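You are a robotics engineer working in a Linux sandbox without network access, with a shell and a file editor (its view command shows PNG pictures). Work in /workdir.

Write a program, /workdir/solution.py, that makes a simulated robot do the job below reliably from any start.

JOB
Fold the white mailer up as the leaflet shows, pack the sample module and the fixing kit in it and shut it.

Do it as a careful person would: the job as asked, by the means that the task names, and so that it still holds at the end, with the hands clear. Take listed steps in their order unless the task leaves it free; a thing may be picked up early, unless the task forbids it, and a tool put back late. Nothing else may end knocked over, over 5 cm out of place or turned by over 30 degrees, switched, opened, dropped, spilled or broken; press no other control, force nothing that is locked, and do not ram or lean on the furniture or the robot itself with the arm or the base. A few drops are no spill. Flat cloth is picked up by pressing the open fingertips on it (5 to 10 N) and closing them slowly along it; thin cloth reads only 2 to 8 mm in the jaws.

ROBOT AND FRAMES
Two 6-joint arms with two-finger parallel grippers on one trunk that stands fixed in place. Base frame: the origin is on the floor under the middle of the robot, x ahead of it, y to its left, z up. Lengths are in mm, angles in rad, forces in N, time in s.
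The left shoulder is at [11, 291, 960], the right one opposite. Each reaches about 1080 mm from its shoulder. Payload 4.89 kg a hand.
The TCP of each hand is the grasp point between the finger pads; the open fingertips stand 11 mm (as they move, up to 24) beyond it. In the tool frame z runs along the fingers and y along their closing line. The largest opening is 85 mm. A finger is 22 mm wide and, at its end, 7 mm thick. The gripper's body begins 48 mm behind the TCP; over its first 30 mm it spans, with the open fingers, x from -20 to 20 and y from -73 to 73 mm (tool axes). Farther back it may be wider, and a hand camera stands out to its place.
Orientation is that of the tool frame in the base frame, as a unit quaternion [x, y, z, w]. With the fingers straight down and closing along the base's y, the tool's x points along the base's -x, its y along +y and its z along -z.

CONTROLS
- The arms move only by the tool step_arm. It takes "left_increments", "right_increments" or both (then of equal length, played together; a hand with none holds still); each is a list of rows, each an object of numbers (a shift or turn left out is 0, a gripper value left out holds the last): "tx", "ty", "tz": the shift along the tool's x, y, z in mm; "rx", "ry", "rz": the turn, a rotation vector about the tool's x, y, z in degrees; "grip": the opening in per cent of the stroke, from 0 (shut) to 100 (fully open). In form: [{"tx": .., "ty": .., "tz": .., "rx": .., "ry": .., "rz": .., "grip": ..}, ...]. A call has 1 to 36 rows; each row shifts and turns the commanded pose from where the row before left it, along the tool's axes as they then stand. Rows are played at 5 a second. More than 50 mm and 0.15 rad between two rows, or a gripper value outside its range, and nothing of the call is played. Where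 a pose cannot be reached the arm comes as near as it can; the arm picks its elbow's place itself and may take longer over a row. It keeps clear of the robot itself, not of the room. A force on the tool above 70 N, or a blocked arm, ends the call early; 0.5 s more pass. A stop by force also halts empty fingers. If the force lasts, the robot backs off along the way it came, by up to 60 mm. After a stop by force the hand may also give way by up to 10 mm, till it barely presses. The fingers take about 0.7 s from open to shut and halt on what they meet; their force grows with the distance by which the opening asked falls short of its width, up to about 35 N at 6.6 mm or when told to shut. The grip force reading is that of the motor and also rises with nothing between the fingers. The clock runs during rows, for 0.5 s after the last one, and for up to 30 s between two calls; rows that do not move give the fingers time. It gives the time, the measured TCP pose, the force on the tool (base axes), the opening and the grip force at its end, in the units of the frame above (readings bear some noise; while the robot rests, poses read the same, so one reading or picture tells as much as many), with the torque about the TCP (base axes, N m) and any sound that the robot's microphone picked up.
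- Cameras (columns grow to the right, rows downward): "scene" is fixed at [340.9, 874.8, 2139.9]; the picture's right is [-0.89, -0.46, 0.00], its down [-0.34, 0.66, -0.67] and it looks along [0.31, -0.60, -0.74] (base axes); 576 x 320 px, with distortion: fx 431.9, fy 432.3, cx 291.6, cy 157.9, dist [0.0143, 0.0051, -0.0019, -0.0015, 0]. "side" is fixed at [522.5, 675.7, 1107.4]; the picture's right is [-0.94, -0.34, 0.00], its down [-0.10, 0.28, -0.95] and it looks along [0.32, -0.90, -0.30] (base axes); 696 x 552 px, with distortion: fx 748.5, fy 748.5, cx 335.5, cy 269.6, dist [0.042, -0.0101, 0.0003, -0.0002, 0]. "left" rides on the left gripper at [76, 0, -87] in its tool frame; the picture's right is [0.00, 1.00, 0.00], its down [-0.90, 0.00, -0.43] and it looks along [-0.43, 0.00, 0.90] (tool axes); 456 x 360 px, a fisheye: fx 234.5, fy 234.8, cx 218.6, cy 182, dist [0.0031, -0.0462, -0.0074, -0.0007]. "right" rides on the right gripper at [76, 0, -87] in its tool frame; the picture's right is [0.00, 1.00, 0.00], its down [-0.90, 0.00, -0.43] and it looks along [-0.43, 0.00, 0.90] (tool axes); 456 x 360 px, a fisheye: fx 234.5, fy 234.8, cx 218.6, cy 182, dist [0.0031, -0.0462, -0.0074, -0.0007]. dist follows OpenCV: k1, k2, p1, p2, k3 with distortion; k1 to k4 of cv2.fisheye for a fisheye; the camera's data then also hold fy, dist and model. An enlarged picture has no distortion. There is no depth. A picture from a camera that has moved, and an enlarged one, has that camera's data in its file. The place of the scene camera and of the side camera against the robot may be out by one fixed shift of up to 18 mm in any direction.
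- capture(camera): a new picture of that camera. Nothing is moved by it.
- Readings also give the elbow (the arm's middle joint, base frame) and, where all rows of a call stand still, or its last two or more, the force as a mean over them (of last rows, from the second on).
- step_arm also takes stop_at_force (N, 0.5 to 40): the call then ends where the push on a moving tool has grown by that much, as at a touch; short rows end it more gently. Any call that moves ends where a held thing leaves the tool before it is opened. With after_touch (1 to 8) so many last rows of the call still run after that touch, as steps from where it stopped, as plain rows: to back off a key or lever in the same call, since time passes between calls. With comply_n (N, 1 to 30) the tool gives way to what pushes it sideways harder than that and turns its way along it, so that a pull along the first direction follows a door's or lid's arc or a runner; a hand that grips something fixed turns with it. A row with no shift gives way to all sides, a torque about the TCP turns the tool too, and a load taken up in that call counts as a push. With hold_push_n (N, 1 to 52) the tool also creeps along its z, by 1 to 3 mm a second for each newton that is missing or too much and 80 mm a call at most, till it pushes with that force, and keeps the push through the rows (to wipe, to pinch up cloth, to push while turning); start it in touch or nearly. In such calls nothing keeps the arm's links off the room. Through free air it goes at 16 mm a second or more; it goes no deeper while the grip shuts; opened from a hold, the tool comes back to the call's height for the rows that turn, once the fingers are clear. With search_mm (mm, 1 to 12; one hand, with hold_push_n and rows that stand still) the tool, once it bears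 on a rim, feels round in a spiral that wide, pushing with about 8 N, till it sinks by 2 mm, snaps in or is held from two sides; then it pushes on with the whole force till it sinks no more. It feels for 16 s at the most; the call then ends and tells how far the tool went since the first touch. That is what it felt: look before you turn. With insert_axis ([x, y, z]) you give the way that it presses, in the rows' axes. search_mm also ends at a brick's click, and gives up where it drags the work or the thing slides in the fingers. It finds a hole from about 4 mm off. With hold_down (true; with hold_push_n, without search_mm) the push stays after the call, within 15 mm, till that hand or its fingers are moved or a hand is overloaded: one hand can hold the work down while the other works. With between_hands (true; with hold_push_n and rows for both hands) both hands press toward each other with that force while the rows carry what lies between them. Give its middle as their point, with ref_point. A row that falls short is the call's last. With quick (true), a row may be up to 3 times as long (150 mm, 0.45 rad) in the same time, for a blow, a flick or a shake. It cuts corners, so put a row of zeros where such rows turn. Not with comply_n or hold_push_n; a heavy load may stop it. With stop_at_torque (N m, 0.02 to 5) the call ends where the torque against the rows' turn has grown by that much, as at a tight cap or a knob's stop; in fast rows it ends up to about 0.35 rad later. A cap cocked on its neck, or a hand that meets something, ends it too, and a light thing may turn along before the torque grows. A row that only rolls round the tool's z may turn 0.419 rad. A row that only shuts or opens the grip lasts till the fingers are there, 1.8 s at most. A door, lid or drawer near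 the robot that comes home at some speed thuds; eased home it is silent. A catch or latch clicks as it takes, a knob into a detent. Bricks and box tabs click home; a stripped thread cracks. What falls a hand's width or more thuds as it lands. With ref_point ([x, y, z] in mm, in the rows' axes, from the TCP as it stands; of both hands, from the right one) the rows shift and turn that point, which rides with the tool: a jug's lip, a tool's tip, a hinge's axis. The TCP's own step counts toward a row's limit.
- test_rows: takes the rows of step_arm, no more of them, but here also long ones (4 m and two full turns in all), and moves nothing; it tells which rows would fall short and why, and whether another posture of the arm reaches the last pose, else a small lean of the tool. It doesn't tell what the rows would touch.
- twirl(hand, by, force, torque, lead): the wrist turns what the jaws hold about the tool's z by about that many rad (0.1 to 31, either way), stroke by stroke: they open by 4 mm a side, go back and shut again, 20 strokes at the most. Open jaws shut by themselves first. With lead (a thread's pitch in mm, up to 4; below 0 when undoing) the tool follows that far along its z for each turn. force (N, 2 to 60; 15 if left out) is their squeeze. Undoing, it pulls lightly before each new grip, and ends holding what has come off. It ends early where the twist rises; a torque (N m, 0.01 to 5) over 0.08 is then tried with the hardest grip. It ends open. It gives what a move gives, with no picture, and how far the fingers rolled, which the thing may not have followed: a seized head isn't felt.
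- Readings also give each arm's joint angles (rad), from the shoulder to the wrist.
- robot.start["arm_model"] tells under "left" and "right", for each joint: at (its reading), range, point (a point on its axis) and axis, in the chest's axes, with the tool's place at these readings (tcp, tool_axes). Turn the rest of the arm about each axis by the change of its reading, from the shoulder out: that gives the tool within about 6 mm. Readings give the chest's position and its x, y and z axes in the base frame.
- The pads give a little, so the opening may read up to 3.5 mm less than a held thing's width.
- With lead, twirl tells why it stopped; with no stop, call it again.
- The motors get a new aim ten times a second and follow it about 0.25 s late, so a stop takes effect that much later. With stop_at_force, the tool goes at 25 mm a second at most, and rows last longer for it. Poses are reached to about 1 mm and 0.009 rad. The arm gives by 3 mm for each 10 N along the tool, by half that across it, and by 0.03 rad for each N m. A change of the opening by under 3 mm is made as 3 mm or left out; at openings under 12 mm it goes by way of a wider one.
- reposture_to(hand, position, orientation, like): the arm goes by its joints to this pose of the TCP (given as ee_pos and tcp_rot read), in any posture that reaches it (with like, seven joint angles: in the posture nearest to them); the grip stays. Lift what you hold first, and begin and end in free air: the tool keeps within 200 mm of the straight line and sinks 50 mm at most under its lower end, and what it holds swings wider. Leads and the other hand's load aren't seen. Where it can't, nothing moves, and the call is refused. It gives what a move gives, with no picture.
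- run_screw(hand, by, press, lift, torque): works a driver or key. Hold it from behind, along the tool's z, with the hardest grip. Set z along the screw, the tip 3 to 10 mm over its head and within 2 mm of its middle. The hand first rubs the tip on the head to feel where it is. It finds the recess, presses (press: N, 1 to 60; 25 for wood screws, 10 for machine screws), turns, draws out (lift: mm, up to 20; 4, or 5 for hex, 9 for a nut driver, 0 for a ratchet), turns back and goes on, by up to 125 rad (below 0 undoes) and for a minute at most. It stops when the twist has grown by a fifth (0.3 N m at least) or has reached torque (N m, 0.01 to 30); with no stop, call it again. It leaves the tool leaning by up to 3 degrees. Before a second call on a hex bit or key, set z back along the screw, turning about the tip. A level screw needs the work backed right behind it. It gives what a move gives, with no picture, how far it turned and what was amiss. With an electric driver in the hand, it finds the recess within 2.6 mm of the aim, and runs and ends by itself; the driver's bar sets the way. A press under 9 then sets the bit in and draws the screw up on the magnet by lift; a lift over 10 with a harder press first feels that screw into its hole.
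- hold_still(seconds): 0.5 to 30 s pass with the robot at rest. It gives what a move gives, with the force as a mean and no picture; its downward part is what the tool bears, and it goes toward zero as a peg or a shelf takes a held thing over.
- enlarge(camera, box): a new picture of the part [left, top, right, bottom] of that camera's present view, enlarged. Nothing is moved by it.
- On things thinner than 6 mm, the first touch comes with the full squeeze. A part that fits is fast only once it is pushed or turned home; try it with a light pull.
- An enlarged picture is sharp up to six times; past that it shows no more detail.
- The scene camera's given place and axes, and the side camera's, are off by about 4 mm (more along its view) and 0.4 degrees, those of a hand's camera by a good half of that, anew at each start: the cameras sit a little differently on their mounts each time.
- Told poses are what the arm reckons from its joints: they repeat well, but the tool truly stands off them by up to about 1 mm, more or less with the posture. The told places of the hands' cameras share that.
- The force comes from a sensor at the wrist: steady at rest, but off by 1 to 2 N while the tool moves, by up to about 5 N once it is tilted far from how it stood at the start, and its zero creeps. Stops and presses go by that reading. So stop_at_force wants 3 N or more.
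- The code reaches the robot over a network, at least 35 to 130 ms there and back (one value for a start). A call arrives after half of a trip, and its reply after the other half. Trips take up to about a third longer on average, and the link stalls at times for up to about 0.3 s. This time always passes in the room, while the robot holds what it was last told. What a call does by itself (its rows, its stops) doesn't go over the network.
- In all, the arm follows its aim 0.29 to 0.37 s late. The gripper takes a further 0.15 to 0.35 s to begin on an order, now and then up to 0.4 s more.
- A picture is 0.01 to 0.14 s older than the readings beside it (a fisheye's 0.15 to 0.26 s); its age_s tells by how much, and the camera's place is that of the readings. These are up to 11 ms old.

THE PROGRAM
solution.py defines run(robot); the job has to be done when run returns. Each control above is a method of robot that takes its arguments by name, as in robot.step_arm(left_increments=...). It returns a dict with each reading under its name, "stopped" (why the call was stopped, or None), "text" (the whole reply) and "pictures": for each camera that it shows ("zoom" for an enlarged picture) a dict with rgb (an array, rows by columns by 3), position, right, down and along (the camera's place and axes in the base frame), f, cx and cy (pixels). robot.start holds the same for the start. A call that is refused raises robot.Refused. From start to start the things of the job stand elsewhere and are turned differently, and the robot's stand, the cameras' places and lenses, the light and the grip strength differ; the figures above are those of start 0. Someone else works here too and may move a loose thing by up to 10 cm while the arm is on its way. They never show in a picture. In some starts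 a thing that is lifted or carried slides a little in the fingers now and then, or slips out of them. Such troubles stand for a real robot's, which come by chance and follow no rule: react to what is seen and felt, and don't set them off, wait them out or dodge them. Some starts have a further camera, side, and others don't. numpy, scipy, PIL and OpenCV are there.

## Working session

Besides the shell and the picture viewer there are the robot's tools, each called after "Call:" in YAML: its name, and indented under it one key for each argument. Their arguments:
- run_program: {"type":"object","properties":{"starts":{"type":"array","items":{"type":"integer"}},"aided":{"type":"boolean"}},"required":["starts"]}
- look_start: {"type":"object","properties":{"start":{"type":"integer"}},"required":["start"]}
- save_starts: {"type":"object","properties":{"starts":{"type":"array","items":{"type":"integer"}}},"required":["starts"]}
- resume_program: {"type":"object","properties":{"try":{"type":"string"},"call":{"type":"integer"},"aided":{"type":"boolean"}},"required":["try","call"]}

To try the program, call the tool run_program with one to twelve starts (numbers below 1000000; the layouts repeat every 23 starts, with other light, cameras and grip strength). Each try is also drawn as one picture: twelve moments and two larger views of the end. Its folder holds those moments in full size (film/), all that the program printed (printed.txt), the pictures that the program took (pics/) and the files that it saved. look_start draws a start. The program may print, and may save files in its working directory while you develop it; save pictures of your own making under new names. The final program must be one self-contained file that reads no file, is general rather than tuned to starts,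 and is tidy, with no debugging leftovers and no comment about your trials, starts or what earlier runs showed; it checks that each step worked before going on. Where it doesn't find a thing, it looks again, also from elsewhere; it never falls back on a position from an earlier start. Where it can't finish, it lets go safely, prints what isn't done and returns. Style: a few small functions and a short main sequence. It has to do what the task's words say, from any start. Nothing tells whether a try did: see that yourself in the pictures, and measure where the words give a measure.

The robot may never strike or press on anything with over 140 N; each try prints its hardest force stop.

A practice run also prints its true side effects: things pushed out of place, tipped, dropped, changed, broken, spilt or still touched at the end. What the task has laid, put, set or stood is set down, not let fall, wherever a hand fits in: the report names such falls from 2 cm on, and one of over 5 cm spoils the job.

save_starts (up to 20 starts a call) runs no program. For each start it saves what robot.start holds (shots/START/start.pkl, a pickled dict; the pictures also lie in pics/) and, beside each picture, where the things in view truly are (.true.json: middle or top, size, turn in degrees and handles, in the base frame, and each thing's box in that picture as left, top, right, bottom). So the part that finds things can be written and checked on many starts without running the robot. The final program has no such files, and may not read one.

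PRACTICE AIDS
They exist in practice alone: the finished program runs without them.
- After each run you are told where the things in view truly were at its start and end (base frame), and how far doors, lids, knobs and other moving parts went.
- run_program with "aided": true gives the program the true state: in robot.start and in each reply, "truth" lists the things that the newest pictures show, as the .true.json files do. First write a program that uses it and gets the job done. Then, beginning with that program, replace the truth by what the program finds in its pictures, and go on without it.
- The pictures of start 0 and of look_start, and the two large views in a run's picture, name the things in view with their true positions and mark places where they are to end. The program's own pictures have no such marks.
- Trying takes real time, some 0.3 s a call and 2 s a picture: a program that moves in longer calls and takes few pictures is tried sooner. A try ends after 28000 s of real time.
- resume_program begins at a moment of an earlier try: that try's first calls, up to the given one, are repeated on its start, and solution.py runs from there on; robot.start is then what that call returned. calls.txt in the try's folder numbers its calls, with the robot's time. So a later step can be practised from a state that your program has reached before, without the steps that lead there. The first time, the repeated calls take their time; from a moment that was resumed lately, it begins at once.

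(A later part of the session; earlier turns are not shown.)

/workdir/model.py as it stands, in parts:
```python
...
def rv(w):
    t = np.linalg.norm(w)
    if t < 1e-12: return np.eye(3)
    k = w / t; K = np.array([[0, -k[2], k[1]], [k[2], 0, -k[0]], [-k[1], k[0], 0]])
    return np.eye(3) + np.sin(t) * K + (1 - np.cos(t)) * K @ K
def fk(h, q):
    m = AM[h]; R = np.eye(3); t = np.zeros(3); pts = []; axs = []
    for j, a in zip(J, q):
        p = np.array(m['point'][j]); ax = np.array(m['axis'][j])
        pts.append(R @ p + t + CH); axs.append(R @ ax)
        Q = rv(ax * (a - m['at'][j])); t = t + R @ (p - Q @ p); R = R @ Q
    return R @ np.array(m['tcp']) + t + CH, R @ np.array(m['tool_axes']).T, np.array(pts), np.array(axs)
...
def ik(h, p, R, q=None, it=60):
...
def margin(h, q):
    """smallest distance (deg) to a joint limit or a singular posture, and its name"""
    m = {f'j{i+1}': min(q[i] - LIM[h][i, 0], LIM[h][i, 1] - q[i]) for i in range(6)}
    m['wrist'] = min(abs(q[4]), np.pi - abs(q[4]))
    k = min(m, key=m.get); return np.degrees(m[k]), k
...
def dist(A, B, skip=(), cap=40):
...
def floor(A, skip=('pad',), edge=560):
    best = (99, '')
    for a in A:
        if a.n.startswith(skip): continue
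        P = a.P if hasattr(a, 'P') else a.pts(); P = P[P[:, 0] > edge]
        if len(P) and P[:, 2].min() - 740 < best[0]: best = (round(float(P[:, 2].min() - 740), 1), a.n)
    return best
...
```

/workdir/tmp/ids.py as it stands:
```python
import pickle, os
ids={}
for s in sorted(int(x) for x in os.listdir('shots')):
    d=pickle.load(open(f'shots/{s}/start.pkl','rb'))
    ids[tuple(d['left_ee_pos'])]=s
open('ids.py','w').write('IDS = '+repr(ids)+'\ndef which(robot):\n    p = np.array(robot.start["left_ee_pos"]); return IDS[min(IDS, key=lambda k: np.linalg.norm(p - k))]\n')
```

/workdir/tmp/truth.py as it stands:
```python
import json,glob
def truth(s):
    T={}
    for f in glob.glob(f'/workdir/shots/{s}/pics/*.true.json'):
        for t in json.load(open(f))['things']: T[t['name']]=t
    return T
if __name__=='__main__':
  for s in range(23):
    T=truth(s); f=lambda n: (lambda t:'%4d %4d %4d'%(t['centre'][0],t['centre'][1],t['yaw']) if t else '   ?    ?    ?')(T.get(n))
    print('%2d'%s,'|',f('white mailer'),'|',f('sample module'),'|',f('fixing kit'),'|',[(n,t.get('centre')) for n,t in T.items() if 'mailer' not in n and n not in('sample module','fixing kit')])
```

```bash
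cd /workdir && grep -h -i "note\|STOP" runs/*/printed.txt | sort | uniq -c | sort -rn | cut -c1-420 | head; python3 -c "
import pickle
d=pickle.load(open('shots/0/start.pkl','rb')); print(d.keys()); print(d['text'][-600:]); print({k:(v if k!='rgb' else v.shape) for k,v in d['pictures']['left'].items()})"; cat exp/e6.py | head -50
```

```text
     24    note: ['stops so far: 1, the hardest at 70 N']
      5    stopped: stopped in row 8 (right hand): the force on the tool changed by as much as was asked; the 
      5    stopped: stopped in row 10 (right hand): the force on the tool changed by as much as was asked; the
      3    stopped: stopped in row 6 (right hand): the force on the tool changed by as much as was asked; the 
      3     r = s.note(getattr(s.r, name)(**kw)); s.dt = time.time() - t
      2 STOP stopped in row 1 (right hand): the held thing left the tool; the commanded pose is now the measured one
      2    stopped: stopped in row 4 (left hand): the force on the tool passed its limit at 70 N (the readings
      1 stopped in row 14 (right hand): the force on the tool changed by as much as was asked; the commanded pose now lies on the row's line, as far along as the tool got
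      1    stopped: stopped in row 3 (right hand): the force on the tool passed its limit at 77 N (the reading
      1    stopped: stopped in row 3 (right hand): the force on the tool passed its limit at 120 N (the readin
dict_keys(['stopped', 'text', 'clock', 'left_ee_pos', 'left_tcp_rot', 'left_ft_force', 'left_ft_torque', 'left_grip_width', 'left_finger_force', 'left_joint angles', 'left_elbow', 'right_ee_pos', 'right_tcp_rot', 'right_ft_force', 'right_ft_torque', 'right_grip_width', 'right_finger_force', 'right_joint angles', 'right_elbow', 'chest position', 'chest axes', 'pictures', 'arm_model'])

left_ft_force: [0.0, 0.0, 0.0]
left_ft_torque: [0.0, 0.0, 0.0]
left_grip_width: 85.1
left_finger_force: 0.1
left_joint angles: [0.365, 0.333, 0.0, 1.45, 1.785, 1.571, 0.365]
left_elbow: [186.8, 363.9, 1362.2]
right_ee_pos: [535.9, -330.4, 1027.6]
right_tcp_rot: [0.0, 1.0, 0.0, 0.0]
right_ft_force: [0.0, 0.0, 0.0]
right_ft_torque: [0.0, 0.0, 0.0]
right_grip_width: 85.1
right_finger_force: 0.0
right_joint angles: [-0.094, -0.021, 0.0, 1.89, 1.869, 1.571, -0.094]
right_elbow: [51.9, -412.1, 1385.0]
chest position: [0.2, -0.0, 960.0]
chest axes: [[1.0, 0.0, 0.0], [0.0, 1.0, 0.0], [0.0, 0.0, 1.0]]
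{'position': array([ 518.1,   71.7, 1123.6]), 'right': array([-4.e-04,  1.e+00, -4.e-04]), 'down': array([9.021e-01, 5.000e-04, 4.315e-01]), 'along': array([ 4.315e-01, -2.000e-04, -9.021e-01]), 'f': 234.5, 'cx': 218.6, 'cy': 182.0, 'fy': 234.8, 'dist': array([ 0.0031, -0.0462, -0.0074, -0.0007]), 'model': 'fisheye', 'age_s': 0.225, 'rgb': (360, 456, 3)}
def run(robot):
    b = Bot(robot); t0 = time.time()
    var = which(robot) // 23
    C = np.array([764, -138, 740.]); U = np.array([0, -1., 0]); V = np.array([1., 0, 0])
    W = lambda u, v, z: C + u * U + v * V + z * Z
    RL = facing([0, -1, -1.1], V, Z)
    hold = W(-60, 10, 3); off = (-9, 0, 23); u = -10
    RR = facing(-Z, V, U); sg = np.sign(RR[0, 1]); pad = (0, sg * 7, 24.2)
    def at(th, r=64.8, dz=0):
        t = np.radians(th)
        return tip_pose(W(u, -54 - r * np.cos(t), 1.5 + r * np.sin(t) + dz), RR, pad)
    def show(tag):
        print(f"#{b.n} {tag} L={b.force('left')} R={b.force('right')} M={np.array(b.last['right_ft_torque'])*100} w={b.last['right_grip_width']}", angles(b, 'F B'))
    b.play({'left': b.line('left', tip_pose(hold + 5 * Z, RL, off), RL, 0), 'right': b.line('right', at(0, 70, 10), RR, 0)})
    b.call('capture', camera='scene')
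    b.go('right', at(0, 70, -8), mm=3, stop_at_force=3)
    z0 = b.meas('right')[0][2] - at(0, 75, 0)[2] - .7
    b.go('left', n=6, hold_push_n=25, hold_down=True, insert_axis=list(RL.T @ -Z)); show('held')
    b.go('right', at(0, 59, z0), mm=4); show('push')
    top = [60, 90, 75][var]
    b.play({'right': [(at(t, 59 + 3 * min(1, t / 60), z0 - 1 - 5 * min(1, t / 60)), RR, None) for t in range(5, top + 1, 5)]}); show('up')
    b.go('right', b.cmd['right'][0] - 60 * V, mm=15); show('rel')
    b.call('hold_still', seconds=3); show('3s')
    def wall(th, r):
        t = np.radians(th); d = -V * np.cos(t) + Z * np.sin(t); n = V * np.sin(t) + Z * np.cos(t)
        R = facing(-d * np.cos(.6) - U * np.sin(.6), n, U)
        return tip_pose(W(20, -54, 1.5) + r * d, R, (0, 0, 20)), R
    th = b.T['front wall']['now']; C[0] = b.T['white mailer']['centre'][0]
    b.go('right', b.cmd['right'][0] + [-30, 0, 40])
    b.go('right', *wall(th, 95), 35); b.go('right', *wall(th, 42), mm=20); b.go('right', g=0); show('grasped')
    b.cmd['left'] = b.meas('left')
    b.go('left', b.cmd['left'][0] + [0, 0, 40]); b.show('left')
    b.go('left', b.cmd['left'][0] + [-50, 150, 100]); b.show('left')
    for top in ([80, 110, 135], [105, 120, 145], [95, 125, 140])[var]:
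        b.play({'right': [(*wall(t, 42), None) for t in np.linspace(th, top, int((top - th) / 7) + 2)[1:]]}); show(f'to {top}')
        if var == 2: b.call('hold_still', seconds=5); show('dwell')
        b.play({'right': [(*wall(t, 42), None) for t in np.linspace(top, top - 28, 5)[1:]]}); show(f'back {top - 28}')
        b.go('right', g=60); show('open')
        th = b.T['front wall']['now']
        b.go('right', *wall(th, 42))
        if top > 130: b.call('hold_still', seconds=15); show('15s')
        else: b.go('right', g=0)
    print('real', time.time() - t0)
```

```bash
cd /workdir && grep -rh -i "short\|could not\|cannot\|as near" runs/*/printed.txt | cut -c1-400 | sort | uniq | head -5; grep -rh "passed its limit" runs/*/printed.txt | cut -c1-500 | head -2
```

```text
   stopped: stopped in row 4 (left hand): the force on the tool passed its limit at 70 N (the readings
   stopped: stopped in row 4 (left hand): the force on the tool passed its limit at 70 N (the readings
```

```bash
cd /workdir && mkdir -p src && cat > src/a_base.py <<'E'
from collections import namedtuple

import cv2
import numpy as np
from scipy.spatial.transform import Rotation

HANDS = ("left", "right")
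OTHER = {"left": "right", "right": "left"}
SIDE = {"left": 1, "right": -1}
UP = np.array([0.0, 0.0, 1.0])

# A pose of a hand: the point between its fingertips, its tool axes and its opening.
Pose = namedtuple("Pose", "tip axes width")


class Trouble(Exception):
    """A step did not work."""


def unit(vector):
    return np.asarray(vector, float) / np.linalg.norm(vector)


def cos(degrees):
    return np.cos(np.radians(degrees))


def sin(degrees):
    return np.sin(np.radians(degrees))


def wrap(degrees):
    return (degrees + 180) % 360 - 180


def finger_length(width):
    """How far the fingertips stand beyond the TCP at this opening."""
    return np.sqrt(57.5**2 - (width / 2 - 5.7) ** 2) - 33


def shifted(pose, by):
    return pose._replace(tip=pose.tip + by)


def drawn_back(pose, distance):
    return shifted(pose, -distance * pose.axes[:, 2])


class Frame:
    """A place on the table, turned about the vertical."""

    def __init__(self, origin, yaw):
        self.origin, self.yaw = np.array(origin, float), wrap(yaw)
        self.axes = Rotation.from_euler("z", yaw, degrees=True).as_matrix()

    def point(self, *local):
        return self.origin + self.axes @ local

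    def pose(self, tip, wrist, camera, width=0):
        """The fingertips at tip, the wrist and the camera in the given directions from them."""
        z = -unit(self.axes @ wrist)
        y = unit(np.cross(z, self.axes @ camera))
        return Pose(self.point(*tip), np.column_stack([np.cross(y, z), y, z]), width)


ROOM = Frame((0, 0, 0), 0)


def between(start, end, step, turn):
    """Poses on the straight way to end, at most step mm and turn degrees apart."""
    spin = Rotation.from_matrix(start.axes.T @ end.axes).as_rotvec()
    count = int(max(np.linalg.norm(end.tip - start.tip) / step, np.degrees(np.linalg.norm(spin)) / turn)) + 1
    return [Pose(start.tip + part * (end.tip - start.tip), start.axes @ Rotation.from_rotvec(part * spin).as_matrix(),
                 end.width) for part in np.arange(1, count + 1) / count]


class Arms:
    """Moves the hands through poses and keeps the newest readings."""

    def __init__(self, robot):
        self.robot, self.reading = robot, robot.start
        self.aim = {hand: self.pose(hand) for hand in HANDS}

    def call(self, control, **arguments):
        reply = getattr(self.robot, control)(**arguments)
        if "left_ee_pos" in reply:
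            self.reading = reply
        return reply

    def width(self, hand):
        return self.reading[hand + "_grip_width"]

    def force(self, hand):
        return np.array(self.reading[hand + "_ft_force"])

    def pose(self, hand, width=None):
        """The measured pose, as it would be at the given opening."""
        width = min(85, self.width(hand)) if width is None else width
        axes = Rotation.from_quat(self.reading[hand + "_tcp_rot"]).as_matrix()
        return Pose(self.reading[hand + "_ee_pos"] + finger_length(width) * axes[:, 2], axes, width)

    def rows(self, hand, poses):
        rows = []
        for pose in poses:
            last = self.aim[hand]
            shift = drawn_back(pose, finger_length(pose.width)).tip - drawn_back(last, finger_length(last.width)).tip
            spin = Rotation.from_matrix(last.axes.T @ pose.axes).as_rotvec(degrees=True)
            row = dict(zip(("tx", "ty", "tz", "rx", "ry", "rz"), map(float, [*last.axes.T @ shift, *spin])))
            if pose.width != last.width:
                row["grip"] = float(pose.width / 0.85)
            rows.append(row)
            self.aim[hand] = pose
        return rows

    def play(self, paths, **options):
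        """Plays one pose a row. Tells whether a touch that was asked for ended the call."""
        count = max(map(len, paths.values()))
        paths = {hand: path + path[-1:] * (count - len(path)) for hand, path in paths.items()}
        for first in range(0, count, 36):
            rows = {hand + "_increments": self.rows(hand, path[first:first + 36]) for hand, path in paths.items()}
            stopped = self.call("step_arm", **rows, **options)["stopped"]
            for hand in paths:
                aim = self.aim[hand]
                now = self.pose(hand, aim.width)
                short = np.linalg.norm(now.tip - aim.tip) + 40 * np.linalg.norm(now.axes - aim.axes) > 14
                if stopped or short or "hold_push_n" in options:
                    self.aim[hand] = now
                if short and not stopped and "hold_push_n" not in options:
                    raise Trouble(f"the {hand} hand did not get to where it was sent")
            if stopped:
                if "as was asked" not in stopped:
                    raise Trouble(stopped)
                return True
        return False

    def path(self, hand, poses, step=38, turn=8):
        path = [self.aim[hand]]
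        for pose in poses:
            path += between(path[-1], pose, step, turn)
        return path[1:]

    def move(self, hand, *poses, step=38, turn=8, **options):
        return self.play({hand: self.path(hand, poses, step, turn)}, **options)

    def move_both(self, **poses):
        self.play({hand: self.path(hand, poses[hand]) for hand in poses})
E
cat > src/d_push.py <<'E'


# ---------------------------------------------------------------- sliding the flat blank

SHOULDERS = {"left": 60 + 420j, "right": 60 - 420j}
REACH = 885
WORK_Y = -100
BLANK_WEIGHT_AT, BLANK_SPREAD = 55j, 145
# Inner corners of the outline, as u + v * 1j: where a fingertip sits in each, and the way that it opens.
NOOKS = [(155 + 66j, 45), (155 - 66j, -45), (128 + 122j, 5), (95 + 229j, 35)]
NOOKS += [(-place.conjugate(), 180 - way) for place, way in NOOKS]
EXTREMES = np.array([235 + 50j, 235 - 50j, 143 - 110j, 143 + 197j, 75 + 282j])
EXTREMES = np.r_[EXTREMES, -EXTREMES.conj()]


def spun(degrees):
    return np.exp(1j * np.radians(degrees))


def pushes(place, heading, edge):
    """What pushing in each nook would do to blanks at these places and headings (complex numbers).

    The axes of the results are: blank, nook, direction of the push, length of the push.
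    """
    place, heading = (np.reshape(value, (-1, 1, 1, 1)) for value in (place, heading))
    nook = np.array([nook for nook, _ in NOOKS])[:, None, None]
    force = -spun(np.array([way for _, way in NOOKS])[:, None, None] + np.linspace(-50, 50, 9)[:, None])
    arm = nook - BLANK_WEIGHT_AT
    rate = (arm.conj() * force).imag / BLANK_SPREAD**2 + 1e-9
    turn = np.exp(1j * rate * np.arange(0, 330, 15) / abs(force + 1j * rate * arm))
    weight = place + heading * (BLANK_WEIGHT_AT + force * (turn - 1) / (1j * rate))
    heading = heading * turn
    place = weight - heading * BLANK_WEIGHT_AT
    finger = place + heading * nook
    depth = np.max([np.where(point.imag < -150, point.real, 0) for point in (place + heading * e for e in EXTREMES)], 0)
    safe = (weight.real > np.minimum(edge + 50, weight.real[..., :1] - 1)) & (depth <= np.maximum(edge + 300, depth[..., :1] + 3))
    allowed = [np.logical_and.accumulate(safe & (abs(finger - SHOULDERS[hand]) < REACH), -1) for hand in HANDS]
    return place, heading, finger, allowed


def lid_misfit(place, heading, edge, spare):
    """By how many mm the blank misses lying with a corner of its lid over the table's edge, with some to spare."""
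    side = np.sign(heading.real)
    corner = (place + heading * (-side * 41 + 255j)).real
    weight = (place + heading * BLANK_WEIGHT_AT).real
    slant = np.degrees(np.arctan2(heading.imag, abs(heading.real)))
    misses = (corner - edge + 12, edge + 35 - weight, 3 * (abs(slant - 25) - 20), (abs(place.imag - WORK_Y) - 90) / 2)
    return sum(np.maximum(miss + spare, 0) for miss in misses)


def plan_push(box, edge):
    """The hand, the nook and the fingertip's way for the first of up to two pushes that bring the blank there."""
    place, heading, finger, allowed = pushes(complex(*box.origin[:2]), spun(box.yaw), edge)
    options = np.argwhere((allowed[0] | allowed[1])[0, ..., 1:]) + (0, 0, 1)
    if not len(options):
        raise Trouble("the blank is out of reach")
    costs = []
    for nook, way, length in options:
        first = place[0, nook, way, length], heading[0, nook, way, length]
        places, headings, _, further = pushes(*first, edge)
        second = np.where(further[0] | further[1], lid_misfit(places, headings, edge, 25), 1e3) + 0.6 * np.arange(places.shape[-1])
        costs.append(0.5 * length + min(lid_misfit(*first, edge, 25), second.min() + 20))
    nook, way, length = options[np.argmin(costs)]
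    track = finger[0, nook, way, :length + 1]
    hand = min(HANDS, key=lambda hand: abs(track - SHOULDERS[hand]).max())
    start = track[0] + 16 * spun(box.yaw + NOOKS[nook][1])
    return hand, np.r_[start, track], (place[0, nook, way, length], np.angle(heading[0, nook, way, length], deg=True))
E
cat > tmp/p1.py <<'E'
import sys,time; sys.path.insert(0,'tmp')
exec(open('src/a_base.py').read()+open('src/d_push.py').read())
from truth import truth
for s in range(23):
    m=truth(s)['white mailer']; box=Frame(m['centre'],m['yaw']); out=[]; t=time.time()
    edge=min(600,m['centre'][0]-100)
    for k in range(5):
        if lid_misfit(complex(*box.origin[:2]),spun(box.yaw),edge,0)==0: break
        h,tr,(p,y)=plan_push(box,edge); box=Frame((p.real,p.imag,740),y); out.append(f"{h[0]}{len(tr)*15-30}>({p.real:.0f},{p.imag:.0f},{y:.0f})")
    print(s,m['centre'][:2],m['yaw'],*out,'%.1fs'%(time.time()-t))
E
python3 tmp/p1.py
```

```text
0 [773.0, -132.0] -105.0 r315>(725,131,-150) l195>(711,-2,-176) r135>(680,-46,158) 0.4s
1 [764.0, -138.0] -90.0 r300>(682,-9,-149) r210>(660,-90,170) 0.3s
2 [756.0, -184.0] -145.0 r60>(761,-149,-157) r255>(684,-102,159) 0.1s
3 [811.0, -299.0] -44.0 r135>(796,-363,-17) r315>(700,-174,25) 0.1s
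4 [751.0, -179.0] -104.0 r270>(717,-29,-156) r225>(682,-51,162) 0.3s
5 [748.0, -117.0] -119.0 r180>(711,-39,-154) r225>(676,-62,163) 0.3s
6 [805.0, -339.0] 144.0 r225>(704,-135,148) 0.1s
7 [782.0, -325.0] -90.0 r315>(731,-132,-149) r270>(678,-143,161) 0.3s
8 [734.0, -214.0] -124.0 r150>(740,-116,-152) r255>(677,-103,162) 0.3s
9 [734.0, -257.0] -104.0 r300>(726,-67,-160) r210>(684,-70,161) 0.3s
10 [789.0, -267.0] -159.0 r45>(788,-235,-166) r255>(703,-135,155) 0.1s
11 [763.0, -333.0] -98.0 r300>(735,-144,-154) r240>(676,-131,163) 0.3s
12 [757.0, -203.0] -129.0 r150>(746,-125,-158) r225>(677,-84,163) 0.2s
13 [779.0, -307.0] -9.0 r255>(689,-160,25) 0.0s
14 [703.0, -163.0] -90.0 r285>(634,-17,-145) r225>(660,-135,178) r75>(676,-102,163) 0.3s
15 [694.0, -191.0] -94.0 r300>(621,-57,-153) r195>(657,-142,172) r60>(678,-118,161) 0.3s
16 [786.0, -188.0] -141.0 r225>(788,-81,175) r135>(713,-73,153) 0.2s
17 [769.0, -137.0] -152.0 r45>(767,-115,-161) r240>(696,-67,158) 0.1s
18 [761.0, -199.0] -79.0 r165>(719,-285,-47) r225>(691,-199,-4) r135>(677,-127,18) 0.3s
19 [795.0, -124.0] -105.0 r180>(742,22,-131) r180>(722,106,-166) l135>(631,4,-159) r210>(677,-79,162) 0.5s
20 [760.0, -234.0] -111.0 r225>(737,-107,-154) r240>(678,-93,162) 0.3s
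21 [786.0, -284.0] -101.0 r300>(748,-119,-159) r225>(680,-78,162) 0.2s
22 [852.0, -341.0] 39.0 r240>(777,-264,-5) r225>(693,-136,25) 0.2s
```

```bash
cd /workdir && cat >> src/d_push.py <<'E'


def slide_to_edge(arms, room):
    """Pushes the blank by its inner corners till a corner of its lid lies over the table's edge."""
    for _ in range(10):
        box = find_box(arms, room, FLAT)
        if lid_misfit(complex(*box.origin[:2]), spun(box.yaw), room.edge, 0) == 0:
            return box
        hand, track, plan = plan_push(box, room.edge)
        way = [upright((point.real, point.imag, room.top + 0.4)) for point in track]
        arms.move(hand, shifted(way[0], 120 * UP), shifted(way[0], 8 * UP))
        arms.move(hand, shifted(way[0], -0.5 * UP), step=3, stop_at_force=5)
        arms.move(hand, way[0], *way[1:], step=16)
        note(arms, f"pushed {hand} {len(track)} plan {plan[0]:.0f} {plan[1]:.0f}", hand)
        arms.move(hand, shifted(way[-1], 0.3 * (way[-2].tip - way[-1].tip)), shifted(way[-1], 150 * UP), resting(hand, room))
    raise Trouble("the blank could not be slid to the table's edge")
E
cat >> src/a_base.py <<'E'


def upright(tip, width=0):
    return ROOM.pose(tip, UP, (-1, 0, 0), width)


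def resting(hand, room, width=0):
    return upright((room.edge - 70, WORK_Y + 330 * SIDE[hand], room.top + 290), width)
E
cat > src/e_fold.py <<'E'


# ---------------------------------------------------------------- folding the tray

FLAT = {}


def hold_down(arms, hand, pose):
    """Presses the fingertips on the card at pose and leaves them pressing."""
    arms.move(hand, drawn_back(pose, 110), shifted(pose, 5 * UP))
    arms.play({hand: [arms.aim[hand]] * 7}, hold_push_n=20, hold_down=True, insert_axis=list(pose.axes.T @ -UP))
    if arms.force(hand)[2] < 10:
        raise Trouble("the hand found nothing to hold down")


def let_up(arms, hand, room, *by_way_of):
    pose = shifted(arms.aim[hand], 12 * UP)
    arms.move(hand, pose, drawn_back(pose, 130), *by_way_of, resting(hand, room))


def base_hold(box, hand):
    """Where a hand holds the floor of the box down, clear of the lid and of the other hand's side."""
    return box.pose((-42 * SIDE[hand], 12, 5), (-0.05 * SIDE[hand], -0.2, 1), (0, -1, 0))


def behind_wall(crease, along, angle, radius, slope):
    """The shut fingers against the outer face of a wall that is raised by angle, the hand rising at slope."""
    gap = 1.4 + 11 * abs(cos(angle - slope))
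    tip = (radius * cos(angle) + gap * sin(angle), along, 1.5 + radius * sin(angle) - gap * cos(angle))
    return crease.pose(tip, (cos(slope), 0, sin(slope)), (sin(slope), 0, -cos(slope)))


def sweep(crease, keys):
    """Poses along the arc through keys of (along, angle, radius, slope)."""
    poses = []
    for start, end in zip(keys, keys[1:]):
        count = int(max(abs(end[1] - start[1]) / 6, abs(end[2] - start[2]) / 16)) + 1
        poses += [behind_wall(crease, *key) for key in np.linspace(start, end, count + 1)[1:]]
    return poses


def scoop(arms, hand, crease, under, length):
    """Brings the fingertips from above round the end of an overhanging flap to the pose under it."""
    outside = shifted(under, crease.axes[:, 0] * (length + 25 - (under.tip - crease.origin) @ crease.axes[:, 0]))
    arms.move(hand, shifted(outside, 130 * UP), outside)
    arms.move(hand, under, step=15)


def raise_back_wall(arms, room, box):
    near = -np.sign(cos(box.yaw))
    hand = "right" if near > 0 else "left"
    crease = Frame(box.point(0, 54, 0), box.yaw + 90)
    hold_down(arms, OTHER[hand], box.pose((0, -30, 9.6), (0, -sin(38), cos(38)), (0, -1, 0)))
    keys = [(-55 * near, -3, 205, 26), (-55 * near, 45, 205, 26), (-35 * near, 75, 100, 40), (-10 * near, 126, 100, 88),
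            (-10 * near, 178, 95, 88), (-10 * near, 120, 95, 82), (-10 * near, 84, 95, 45)]
    scoop(arms, hand, crease, behind_wall(crease, *keys[0]), 229)
    arms.move(hand, *sweep(crease, keys[:2])); note(arms, "45", hand)
    arms.move(hand, *sweep(crease, keys[1:3])); note(arms, "75", hand)
    arms.move(hand, *sweep(crease, keys[2:4])); note(arms, "126", hand)
    let_up(arms, OTHER[hand], room); note(arms, "free", hand)
    arms.move(hand, *sweep(crease, keys[3:5])); note(arms, "178", hand)
    arms.move(hand, *sweep(crease, keys[4:])); note(arms, "back", hand)
    arms.move(hand, drawn_back(arms.aim[hand], 120), resting(hand, room)); note(arms, "rest", hand)


def carry(arms, room, hand, box, goal, hold, lift):
    """Takes an upright wall by its faces at hold (u, v, z) and sets the box down at goal."""
    across = 1 if cos(box.yaw) + cos(goal.yaw) < 0 else -1
    here = box.pose(hold, UP, (across, 0, 0), 70)
    above = shifted(here, 90 * UP)
    arms.move(hand, shifted(above, (max(arms.aim[hand].tip[2] - above.tip[2], 0)) * UP), above, here)
    arms.move(hand, here._replace(width=0))
    if not 1 < arms.width(hand) < 5:
        raise Trouble("the wall is not between the fingers")
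    note(arms, "gripped", hand)
    frames = [Frame(box.origin + part * (goal.origin - box.origin), box.yaw + part * wrap(goal.yaw - box.yaw))
              for part in np.linspace(0, 1, 8)]
    way = [frame.pose(hold, UP, (across, 0, 0)) for frame in frames]
    arms.move(hand, *[shifted(pose, lift * UP) for pose in way]); note(arms, "carried", hand)
    arms.move(hand, way[-1], step=12)
    arms.move(hand, way[-1]._replace(width=70))
    clear = shifted(arms.aim[hand], max(60, 290 - hold[2]) * UP)
    arms.move(hand, clear, resting(hand, room)); note(arms, "set", hand)


def raise_front_wall(arms, room, box):
    crease = Frame(box.point(0, -54, 0), box.yaw - 90)
    hold_down(arms, "left", base_hold(box, "left"))
    keys = [(55, -10, 48, 30), (55, 70, 50, 30), (55, 124, 50, 55), (45, 176, 50, 72), (45, 125, 50, 60), (45, 80, 50, 40)]
    scoop(arms, "right", crease, behind_wall(crease, *keys[0]), 65)
    arms.move("right", *sweep(crease, keys[:3])); note(arms, "124", "right")
    let_up(arms, "left", room); note(arms, "free", "right")
    arms.move("right", *sweep(crease, keys[2:4])); note(arms, "176", "right")
    arms.move("right", *sweep(crease, keys[3:])); note(arms, "back", "right")
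    arms.move("right", drawn_back(arms.aim["right"], 60), shifted(arms.aim["right"], 150 * UP), resting("right", room))
    note(arms, "rest", "right")


def from_side(box, hand, tip, slope, width=0):
    """The hand at its own side of the box, rising at slope. The first figure of tip counts outward from the middle."""
    side = -SIDE[hand]
    return box.pose((side * tip[0], *tip[1:]), (side * cos(slope), 0, sin(slope)), (0, -1, 0), width)


def fold_ear(arms, hand, box, end):
    """Pushes the ear of the front (end -1) or back (end 1) wall well past square, so that it stays turned in."""
    track = [(75, -28), (28, -28), (26, 15), (12, 28), (-5, 33), (-22, 31), (-29, 24), (-5, 33), (25, 33), (75, 33)]
    poses = [from_side(box, hand, (95 + out, end * (54 - inward), 35), 30) for out, inward in track]
    arms.move(hand, poses[0])
    arms.move(hand, *poses[1:7], step=12); note(arms, "ear", hand)
    arms.move(hand, *poses[7:], step=20); note(arms, "left", hand)


def leading_finger(box, hand, out, along, height, slope, width):
    """The open hand with the inner face of its inner finger's tip at a place measured from the side wall's foot."""
    return from_side(box, hand, (98 + out + width / 2 * sin(slope), along, height - width / 2 * cos(slope)), slope, width)


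def roll_side_wall(arms, room, box, hand):
    crease = Frame(box.point(-98 * SIDE[hand], 0, 0), box.yaw + 90 + 90 * SIDE[hand])
    lift = [leading_finger(box, hand, 122 * cos(angle) + 12 * sin(angle), -20, 122 * sin(angle) - 12 * cos(angle), 40, 48)
            for angle in range(-6, 85, 6)]
    scoop(arms, hand, crease, lift[0], 137 + 15)
    arms.move(hand, *lift[1:8]); note(arms, "42", hand)
    arms.move(hand, *lift[8:]); note(arms, "84", hand)
    over = [(5, -10, 115, 45), (-18, 0, 108, 55), (-36, 0, 92, 65)]
    arms.move(hand, *[leading_finger(box, hand, *key, 48) for key in over], step=10); note(arms, "over", hand)
    let_up(arms, OTHER[hand], room); note(arms, "free", hand)
    down = [(-43, 3, 72, 75), (-44, 5, 55, 85), (-43, 5, 36, 90)]
    arms.move(hand, *[leading_finger(box, hand, *key, 48) for key in down], step=8); note(arms, "down", hand)
    arms.move(hand, leading_finger(box, hand, -25, 5, 26, 90, 28), step=3); note(arms, "28", hand)
    arms.move(hand, leading_finger(box, hand, -12, 5, 22, 90, 14), step=3); note(arms, "14", hand)
    arms.move(hand, arms.aim[hand]._replace(width=0)); note(arms, "pinch", hand)
    arms.move(hand, arms.aim[hand]._replace(width=30)); note(arms, "open", hand)
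    arms.move(hand, shifted(arms.aim[hand], 90 * UP), drawn_back(from_side(box, hand, (130, -40, 150), 60), 60), resting(hand, room))
    note(arms, "rest", hand)


def fold_side(arms, room, box, hand):
    hold_down(arms, OTHER[hand], base_hold(box, OTHER[hand]))
    arms.move(hand, from_side(box, hand, (200, -80, 130), 30))
    fold_ear(arms, hand, box, -1)
    fold_ear(arms, hand, box, 1)
    roll_side_wall(arms, room, box, hand)


def slanted(room, hand):
    """Where the box has the end of this hand's side over the table's edge."""
    return Frame((room.edge + 70, WORK_Y, room.top), -90 + 25 * SIDE[hand])
E
cat > src/dev.py <<'E'


# ---- development only
import types
np.set_printoptions(precision=1, suppress=True, linewidth=160)
PARTS = dict(F='front wall', B='back wall', L='lid', T='tuck flap', lo='left outer wall', lt='left wall top', li='left inner wall', ro='right outer wall', rt='right wall top', ri='right inner wall', lfe='left front ear', rfe='right front ear', lbe='left back ear', rbe='right back ear', lw='left lid wing', rw='right lid wing')
TRUTH = {}; COUNT = [0]; SHOWN = {}; QUIET = [False]
_call = Arms.call
def _keep(self, reply):
    for t in reply.get('truth') or []: TRUTH[t['name'].replace('white mailer ', '')] = dict(t, clock=self.reading['clock'])
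def _logged(self, control, **kw):
    COUNT[0] += 1
    reply = _call(self, control, **kw); _keep(self, reply)
    extra = [e for e in reply['text'].split('chest axes')[-1].split('\n')[1:] if e and not e.startswith('stops so far')] if 'chest axes' in reply['text'] else []
    if extra: print(f'   #{COUNT[0]} note:', ' | '.join(extra)[:200])
    return reply
Arms.call = _logged
def note(arms, tag, hand=None):
    if QUIET[0]: return
    out = []
    for k, n in PARTS.items():
        t = TRUTH.get(n)
        if t and abs(t['now'] - SHOWN.get(k, 0)) >= 1.5: SHOWN[k] = t['now']; out.append(f"{k}={t['now']:.0f}")
    m = TRUTH.get('white mailer')
    if m:
        s = '(%d,%d,%d;%d,%d)' % (*m['centre'], m['yaw'], m['tilt'])
        if s != SHOWN.get('box'): SHOWN['box'] = s; out.append(s)
    stale = [k for k, n in PARTS.items() if n in TRUTH and TRUTH[n]['clock'] != arms.reading['clock'] and abs(TRUTH[n]['now']) > 3]
    f = '' if hand is None else 'F=%d,%d,%d w=%.1f' % (*np.round(arms.force(hand)), arms.width(hand))
    print(f"#{COUNT[0]} {tag} {f}", *out, ('?' + ','.join(stale)) if stale else '')
def true_box(arms, room=None, shape=None):
    for cam in ('scene', 'side', 'left', 'right'):
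        try: arms.call('capture', camera=cam)
        except arms.robot.Refused: continue
        if TRUTH.get('white mailer', {}).get('clock') == arms.reading['clock']: break
    m = TRUTH['white mailer']
    return Frame((*m['centre'][:2], 740), m['yaw'])
E
cat > fake.py <<'E'
"""Runs solution.py on kinematics alone: reach, joint margins, hand-hand and hand-table distances."""
import sys, pickle, numpy as np
import model as M
from scipy.spatial.transform import Rotation as Rot
class Fake:
    class Refused(Exception): pass
    def __init__(s, start=24, edge=605):
        d = pickle.load(open(f'/workdir/shots/{start}/start.pkl', 'rb')); s.edge = edge; s.clock = 0; s.n = 0
        s.q = {h: np.array(d[h + '_joint angles'])[M.J] for h in ('left', 'right')}; s.w = {h: 85. for h in s.q}
        s.pose = {h: M.fk(h, s.q[h])[:2] for h in s.q}; s.start = s.reply(); s.log = []; s.reset()
    def reset(s): s.worst = dict(err=(0,), joint=(999,), hands=(99,), table=(99,), dq=(0,))
    def reply(s, **kw):
        r = dict(stopped=None, text='', clock=s.clock, pictures={}, **kw)
        for h, (p, R) in s.pose.items():
            r[h + '_ee_pos'] = p.copy(); r[h + '_tcp_rot'] = Rot.from_matrix(R).as_quat(); r[h + '_ft_force'] = [0, 0, 20]
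            r[h + '_grip_width'] = max(s.w[h], 2.8)
        return r
    def shapes(s, h): return M.hand(h, *s.pose[h], s.w[h], s.q[h])
    def step_arm(s, left_increments=None, right_increments=None, **kw):
        rows = {h: r for h, r in (('left', left_increments), ('right', right_increments)) if r}; s.n += 1
        W = s.worst
        for i in range(len(next(iter(rows.values())))):
            for h, rs in rows.items():
                r = rs[i]; p, R = s.pose[h]; t = np.array([r[k] for k in ('tx', 'ty', 'tz')]); w = np.radians([r[k] for k in ('rx', 'ry', 'rz')])
                assert np.linalg.norm(t) <= 50 and np.linalg.norm(w) <= .15, (t, w)
                s.pose[h] = (p + R @ t, R @ M.rv(w)); s.w[h] = r.get('grip', s.w[h] / .85) * .85
                q, e = M.ik(h, *s.pose[h], s.q[h]); W['dq'] = max(W['dq'], (round(np.degrees(abs(q - s.q[h]).max())), h[0])); s.q[h] = q
                m = M.margin(h, q); W['err'] = max(W['err'], (round(e), h[0])); W['joint'] = min(W['joint'], (round(m[0]), m[1], h[0]))
                W['table'] = min(W['table'], M.floor(s.shapes(h), ('pad', 'finger'), s.edge) + (h[0],))
            W['hands'] = min(W['hands'], M.dist(s.shapes('left'), s.shapes('right'), cap=60))
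            s.clock += .2; s.log.append({h: (*s.pose[h], s.w[h], s.q[h]) for h in s.q})
        s.clock += .6
        return s.reply()
    def report(s, tag):
        W = s.worst; flags = []
        if W['err'][0] > 1: flags.append(f"ERR{W['err']}")
        if W['joint'][0] < 20: flags.append(f"joint{W['joint']}")
        if W['dq'][0] > 18: flags.append(f"dq{W['dq']}")
        if W['hands'][0] < 40: flags.append(f"hands{W['hands']}")
        if W['table'][0] < 15: flags.append(f"table{W['table']}")
        if flags: print(f'{s.clock:.0f}s row{len(s.log)} {tag}', *flags)
        s.reset()
def load(robot, *files):
    G = {}; exec(''.join(open('/workdir/src/' + f).read() for f in files), G)
    G['note'] = lambda arms, tag, hand=None: robot.report(tag)
    return G
E
cat > tmp/f1.py <<'E'
import sys,types; sys.path.insert(0,'.')
from fake import *
for edge,yaw,yc in ((605,160,-100),(565,140,-190),(630,40,-10)):
    print('--',edge,yaw)
    rb=Fake(24,edge); G=load(rb,'a_base.py','d_push.py','e_fold.py'); g=types.SimpleNamespace(**G)
    room=types.SimpleNamespace(edge=edge,top=740); arms=g.Arms(rb)
    arms.move_both(left=[g.resting('left',room)],right=[g.resting('right',room)]); rb.report('rest')
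    box=g.Frame((edge+(85 if yaw==160 else 130),yc,740),yaw)
    g.raise_back_wall(arms,room,box)
    A1,A2=g.slanted(room,'right'),g.slanted(room,'left')
    g.carry(arms,room,'right' if yaw>90 else 'left',box,A1,(0,40,195),30)
    g.raise_front_wall(arms,room,A1); g.fold_side(arms,room,A1,'right')
    g.carry(arms,room,'left',A1,A2,(-20,-54,35),10); g.fold_side(arms,room,A2,'left')
    print(rb.clock,rb.n); pickle.dump(rb.log,open(f'tmp/log{edge}.pkl','wb'))
E
time python3 tmp/f1.py
```

```text
-- 605 160
19s row73 126 hands(38.7, 'block', 'link+')
24s row93 free hands(36.7, 'block', 'block')
62s row242 124 hands(24.4, 'camera', 'driver+')
66s row257 free hands(23.9, 'camera', 'driver+')
88s row345 ear joint(18, 'j3', 'r')
107s row412 over hands(35.2, 'driver-', 'finger+')
111s row427 free hands(36.5, 'driver-', 'finger+')
147s row556 ear dq(20, 'l')
165s row623 over hands(35.2, 'finger-', 'driver+')
169s row638 free hands(36.5, 'finger-', 'driver+')
178.79999999999865 75
-- 565 140
15s row58 45 joint(8, 'j3', 'r') dq(19, 'l')
17s row65 75 joint(13, 'j3', 'r')
20s row74 126 hands(38.7, 'block', 'link+')
25s row96 free joint(11, 'j3', 'l') dq(23, 'l') hands(36.7, 'block', 'block')
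62s row242 124 hands(24.4, 'camera', 'driver+')
66s row257 free hands(23.9, 'camera', 'driver+')
88s row345 ear joint(12, 'j3', 'r')
102s row395 42 joint(19, 'j3', 'r')
107s row412 over hands(35.2, 'driver-', 'finger+')
111s row427 free hands(36.5, 'driver-', 'finger+')
147s row556 ear dq(22, 'l')
161s row606 42 joint(19, 'j3', 'l')
165s row623 over hands(35.2, 'finger-', 'driver+')
169s row638 free hands(36.5, 'finger-', 'driver+')
178.79999999999865 75
-- 630 40
15s row57 45 joint(13, 'j3', 'l')
19s row73 126 hands(38.7, 'link+', 'block')
24s row95 free joint(8, 'j3', 'r') dq(23, 'r') hands(36.7, 'block', 'block')
49s row191 set ERR(65, 'l') joint(0, 'j3', 'l') dq(19, 'l')
64s row253 124 hands(24.4, 'camera', 'driver+')
68s row268 free hands(23.9, 'camera', 'driver+')
109s row423 over hands(35.2, 'driver-', 'finger+')
113s row438 free hands(36.5, 'driver-', 'finger+')
149s row567 ear dq(20, 'l')
168s row634 over hands(35.2, 'finger-', 'driver+')
171s row649 free hands(36.5, 'finger-', 'driver+')
180.99999999999858 75
real	0m20.161s
user	0m20.182s
sys	0m0.084s
```

```bash
cd /workdir && cat > mk.sh <<'E'
#!/bin/bash
cd /workdir; cat src/[a-z]_*.py src/dev.py ids.py "$@" > solution.py; python3 -c "import ast;ast.parse(open('solution.py').read())"
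E
cat > exp/e9.py <<'E'

find_box = true_box
def run(robot):
    arms = Arms(robot); room = types.SimpleNamespace(edge=605, top=740)
    try:
        arms.move_both(**{h: [resting(h, room)] for h in HANDS})
        box = slide_to_edge(arms, room); note(arms, 'at edge')
        raise_back_wall(arms, room, box)
        box = true_box(arms); note(arms, 'look')
        carry(arms, room, 'right', box, slanted(room, 'right'), (0, 40, 195), 30)
        box = true_box(arms); note(arms, 'look')
        raise_front_wall(arms, room, box)
        box = true_box(arms); note(arms, 'look')
        fold_side(arms, room, box, 'right')
        box = true_box(arms); note(arms, 'look')
    except Trouble as e:
        note(arms, f'TROUBLE {e}')
E
./mk.sh exp/e9.py
```

```text
(no output)
```

Call:
run_program:
  starts: [24]
  aided: true

```text
start 24: the program ran to its end; ended at 125 s after 51 calls; force stops 0; side effects: none; picture: runs/014_start24/film.png
truly, at the start (base frame, mm): white mailer middle [764.0, -138.0, 741.0], turned -90.0 degrees; sample module middle [703.0, 186.0, 752.0], turned 27.0 degrees; white mailer inside top [768.0, -138.0, 743.0], turned -90.0 degrees; fixing kit middle [701.0, -578.0, 749.0], turned -1.0 degrees; white mailer right inner wall middle [763.0, -340.0, 741.0], turned to 0.0 degrees (shut 90.0, open 0.0); white mailer left front ear middle [679.0, -19.0, 741.0], turned to -0.0 degrees (shut 90.0, open 0.0); white mailer right wall top middle [763.0, -305.0, 741.0], turned to 0.0 degrees (shut 90.0, open 0.0); white mailer right front ear middle [678.0, -257.0, 741.0], turned to -0.0 degrees (shut 90.0, open 0.0); white mailer left inner wall middle [765.0, 64.0, 741.0], turned to 0.0 degrees (shut 90.0, open 0.0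); white mailer left wall top middle [765.0, 29.0, 741.0], turned to 0.0 degrees (shut 90.0, open 0.0); white mailer right outer wall middle [763.0, -269.0, 741.0], turned to -0.0 degrees (shut 90.0, open 0.0); white mailer left outer wall middle [764.0, -7.0, 741.0], turned to -0.0 degrees (shut 90.0, open 0.0)
truly, at the end (base frame, mm): white mailer middle [744.0, -128.0, 742.0], turned -98.0 degrees; sample module middle [703.0, 186.0, 752.0], turned 27.0 degrees; white mailer inside top [748.0, -129.0, 743.0], turned -98.0 degrees; fixing kit middle [701.0, -578.0, 749.0], turned -1.0 degrees; white mailer right inner wall middle [715.0, -328.0, 742.0], turned to 0.0 degrees (shut 90.0, open 0.0); white mailer right front ear middle [643.0, -233.0, 742.0], turned to 0.0 degrees (shut 90.0, open 0.0); white mailer right wall top middle [720.0, -293.0, 742.0], turned to 0.5 degrees (shut 90.0, open 0.0); white mailer right outer wall middle [726.0, -258.0, 742.0], turned to 0.0 degrees (shut 90.0, open 0.0); white mailer left front ear middle [677.0, 2.0, 742.0], turned to 0.1 degrees (shut 90.0, open 0.0); white mailer left inner wall middle [773.0, 72.0, 742.0], turned to 0.0 degrees (shut 90.0, open 0.0); white mailer left wall top middle [768.0, 37.0, 742.0], turned to 0.0 degrees (shut 90.0, open 0.0); white mailer left outer wall middle [763.0, 2.0, 742.0], turned to 0.0 degrees (shut 90.0, open 0.0)
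truly, parts that move: white mailer right inner wall turns from 90 (shut) to 0 (open) degrees: 0 at the start, 0 to 0 on the way, 0 at the end; white mailer left front ear turns from 90 (shut) to 0 (open) degrees: -0 at the start, -0 to 0.1 on the way, 0.1 at the end; white mailer right wall top turns from 90 (shut) to 0 (open) degrees: 0 at the start, 0 to 0.5 on the way, 0.5 at the end; white mailer right front ear turns from 90 (shut) to 0 (open) degrees: -0 at the start, -0 to 0.1 on the way, 0 at the end; white mailer left inner wall turns from 90 (shut) to 0 (open) degrees: 0 at the start, 0 to 0 on the way, 0 at the end; white mailer left wall top turns from 90 (shut) to 0 (open) degrees: 0 at the start, 0 to 0 on the way, 0 at the end; white mailer right outer wall turns from 90 (shut) to 0 (open) degrees: -0 at the start, -0 to -0 on the way, 0 at the end; white mailer left outer wall turns from 90 (shut) to 0 (open) degrees: -0 at the start, -0 to -0 on the way, 0 at the end
#5 pushed right 16 plan 686-76j -131 F=4,-2,5 w=0.0 (750,-132,742;-96,0) 
#10 pushed right 17 plan 685-35j -140 F=2,-3,6 w=0.0 (745,-129,742;-98,0) 
#15 pushed right 17 plan 683-30j -142 F=1,0,0 w=0.0 (744,-128,742;-98,0) 
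#20 pushed right 16 plan 684-37j -139 F=2,-2,3 w=0.0 
#25 pushed right 16 plan 684-37j -139 F=1,-1,0 w=0.0 
#30 pushed right 16 plan 684-37j -139 F=0,0,1 w=0.0 
#35 pushed right 16 plan 684-37j -139 F=1,0,0 w=0.0 
#40 pushed right 16 plan 684-37j -139 F=1,-1,0 w=0.0 
#45 pushed right 16 plan 684-37j -139 F=0,0,0 w=0.0 
#50 pushed right 16 plan 684-37j -139 F=0,0,0 w=0.0 
#51 TROUBLE the blank could not be slid to the table's edge
```

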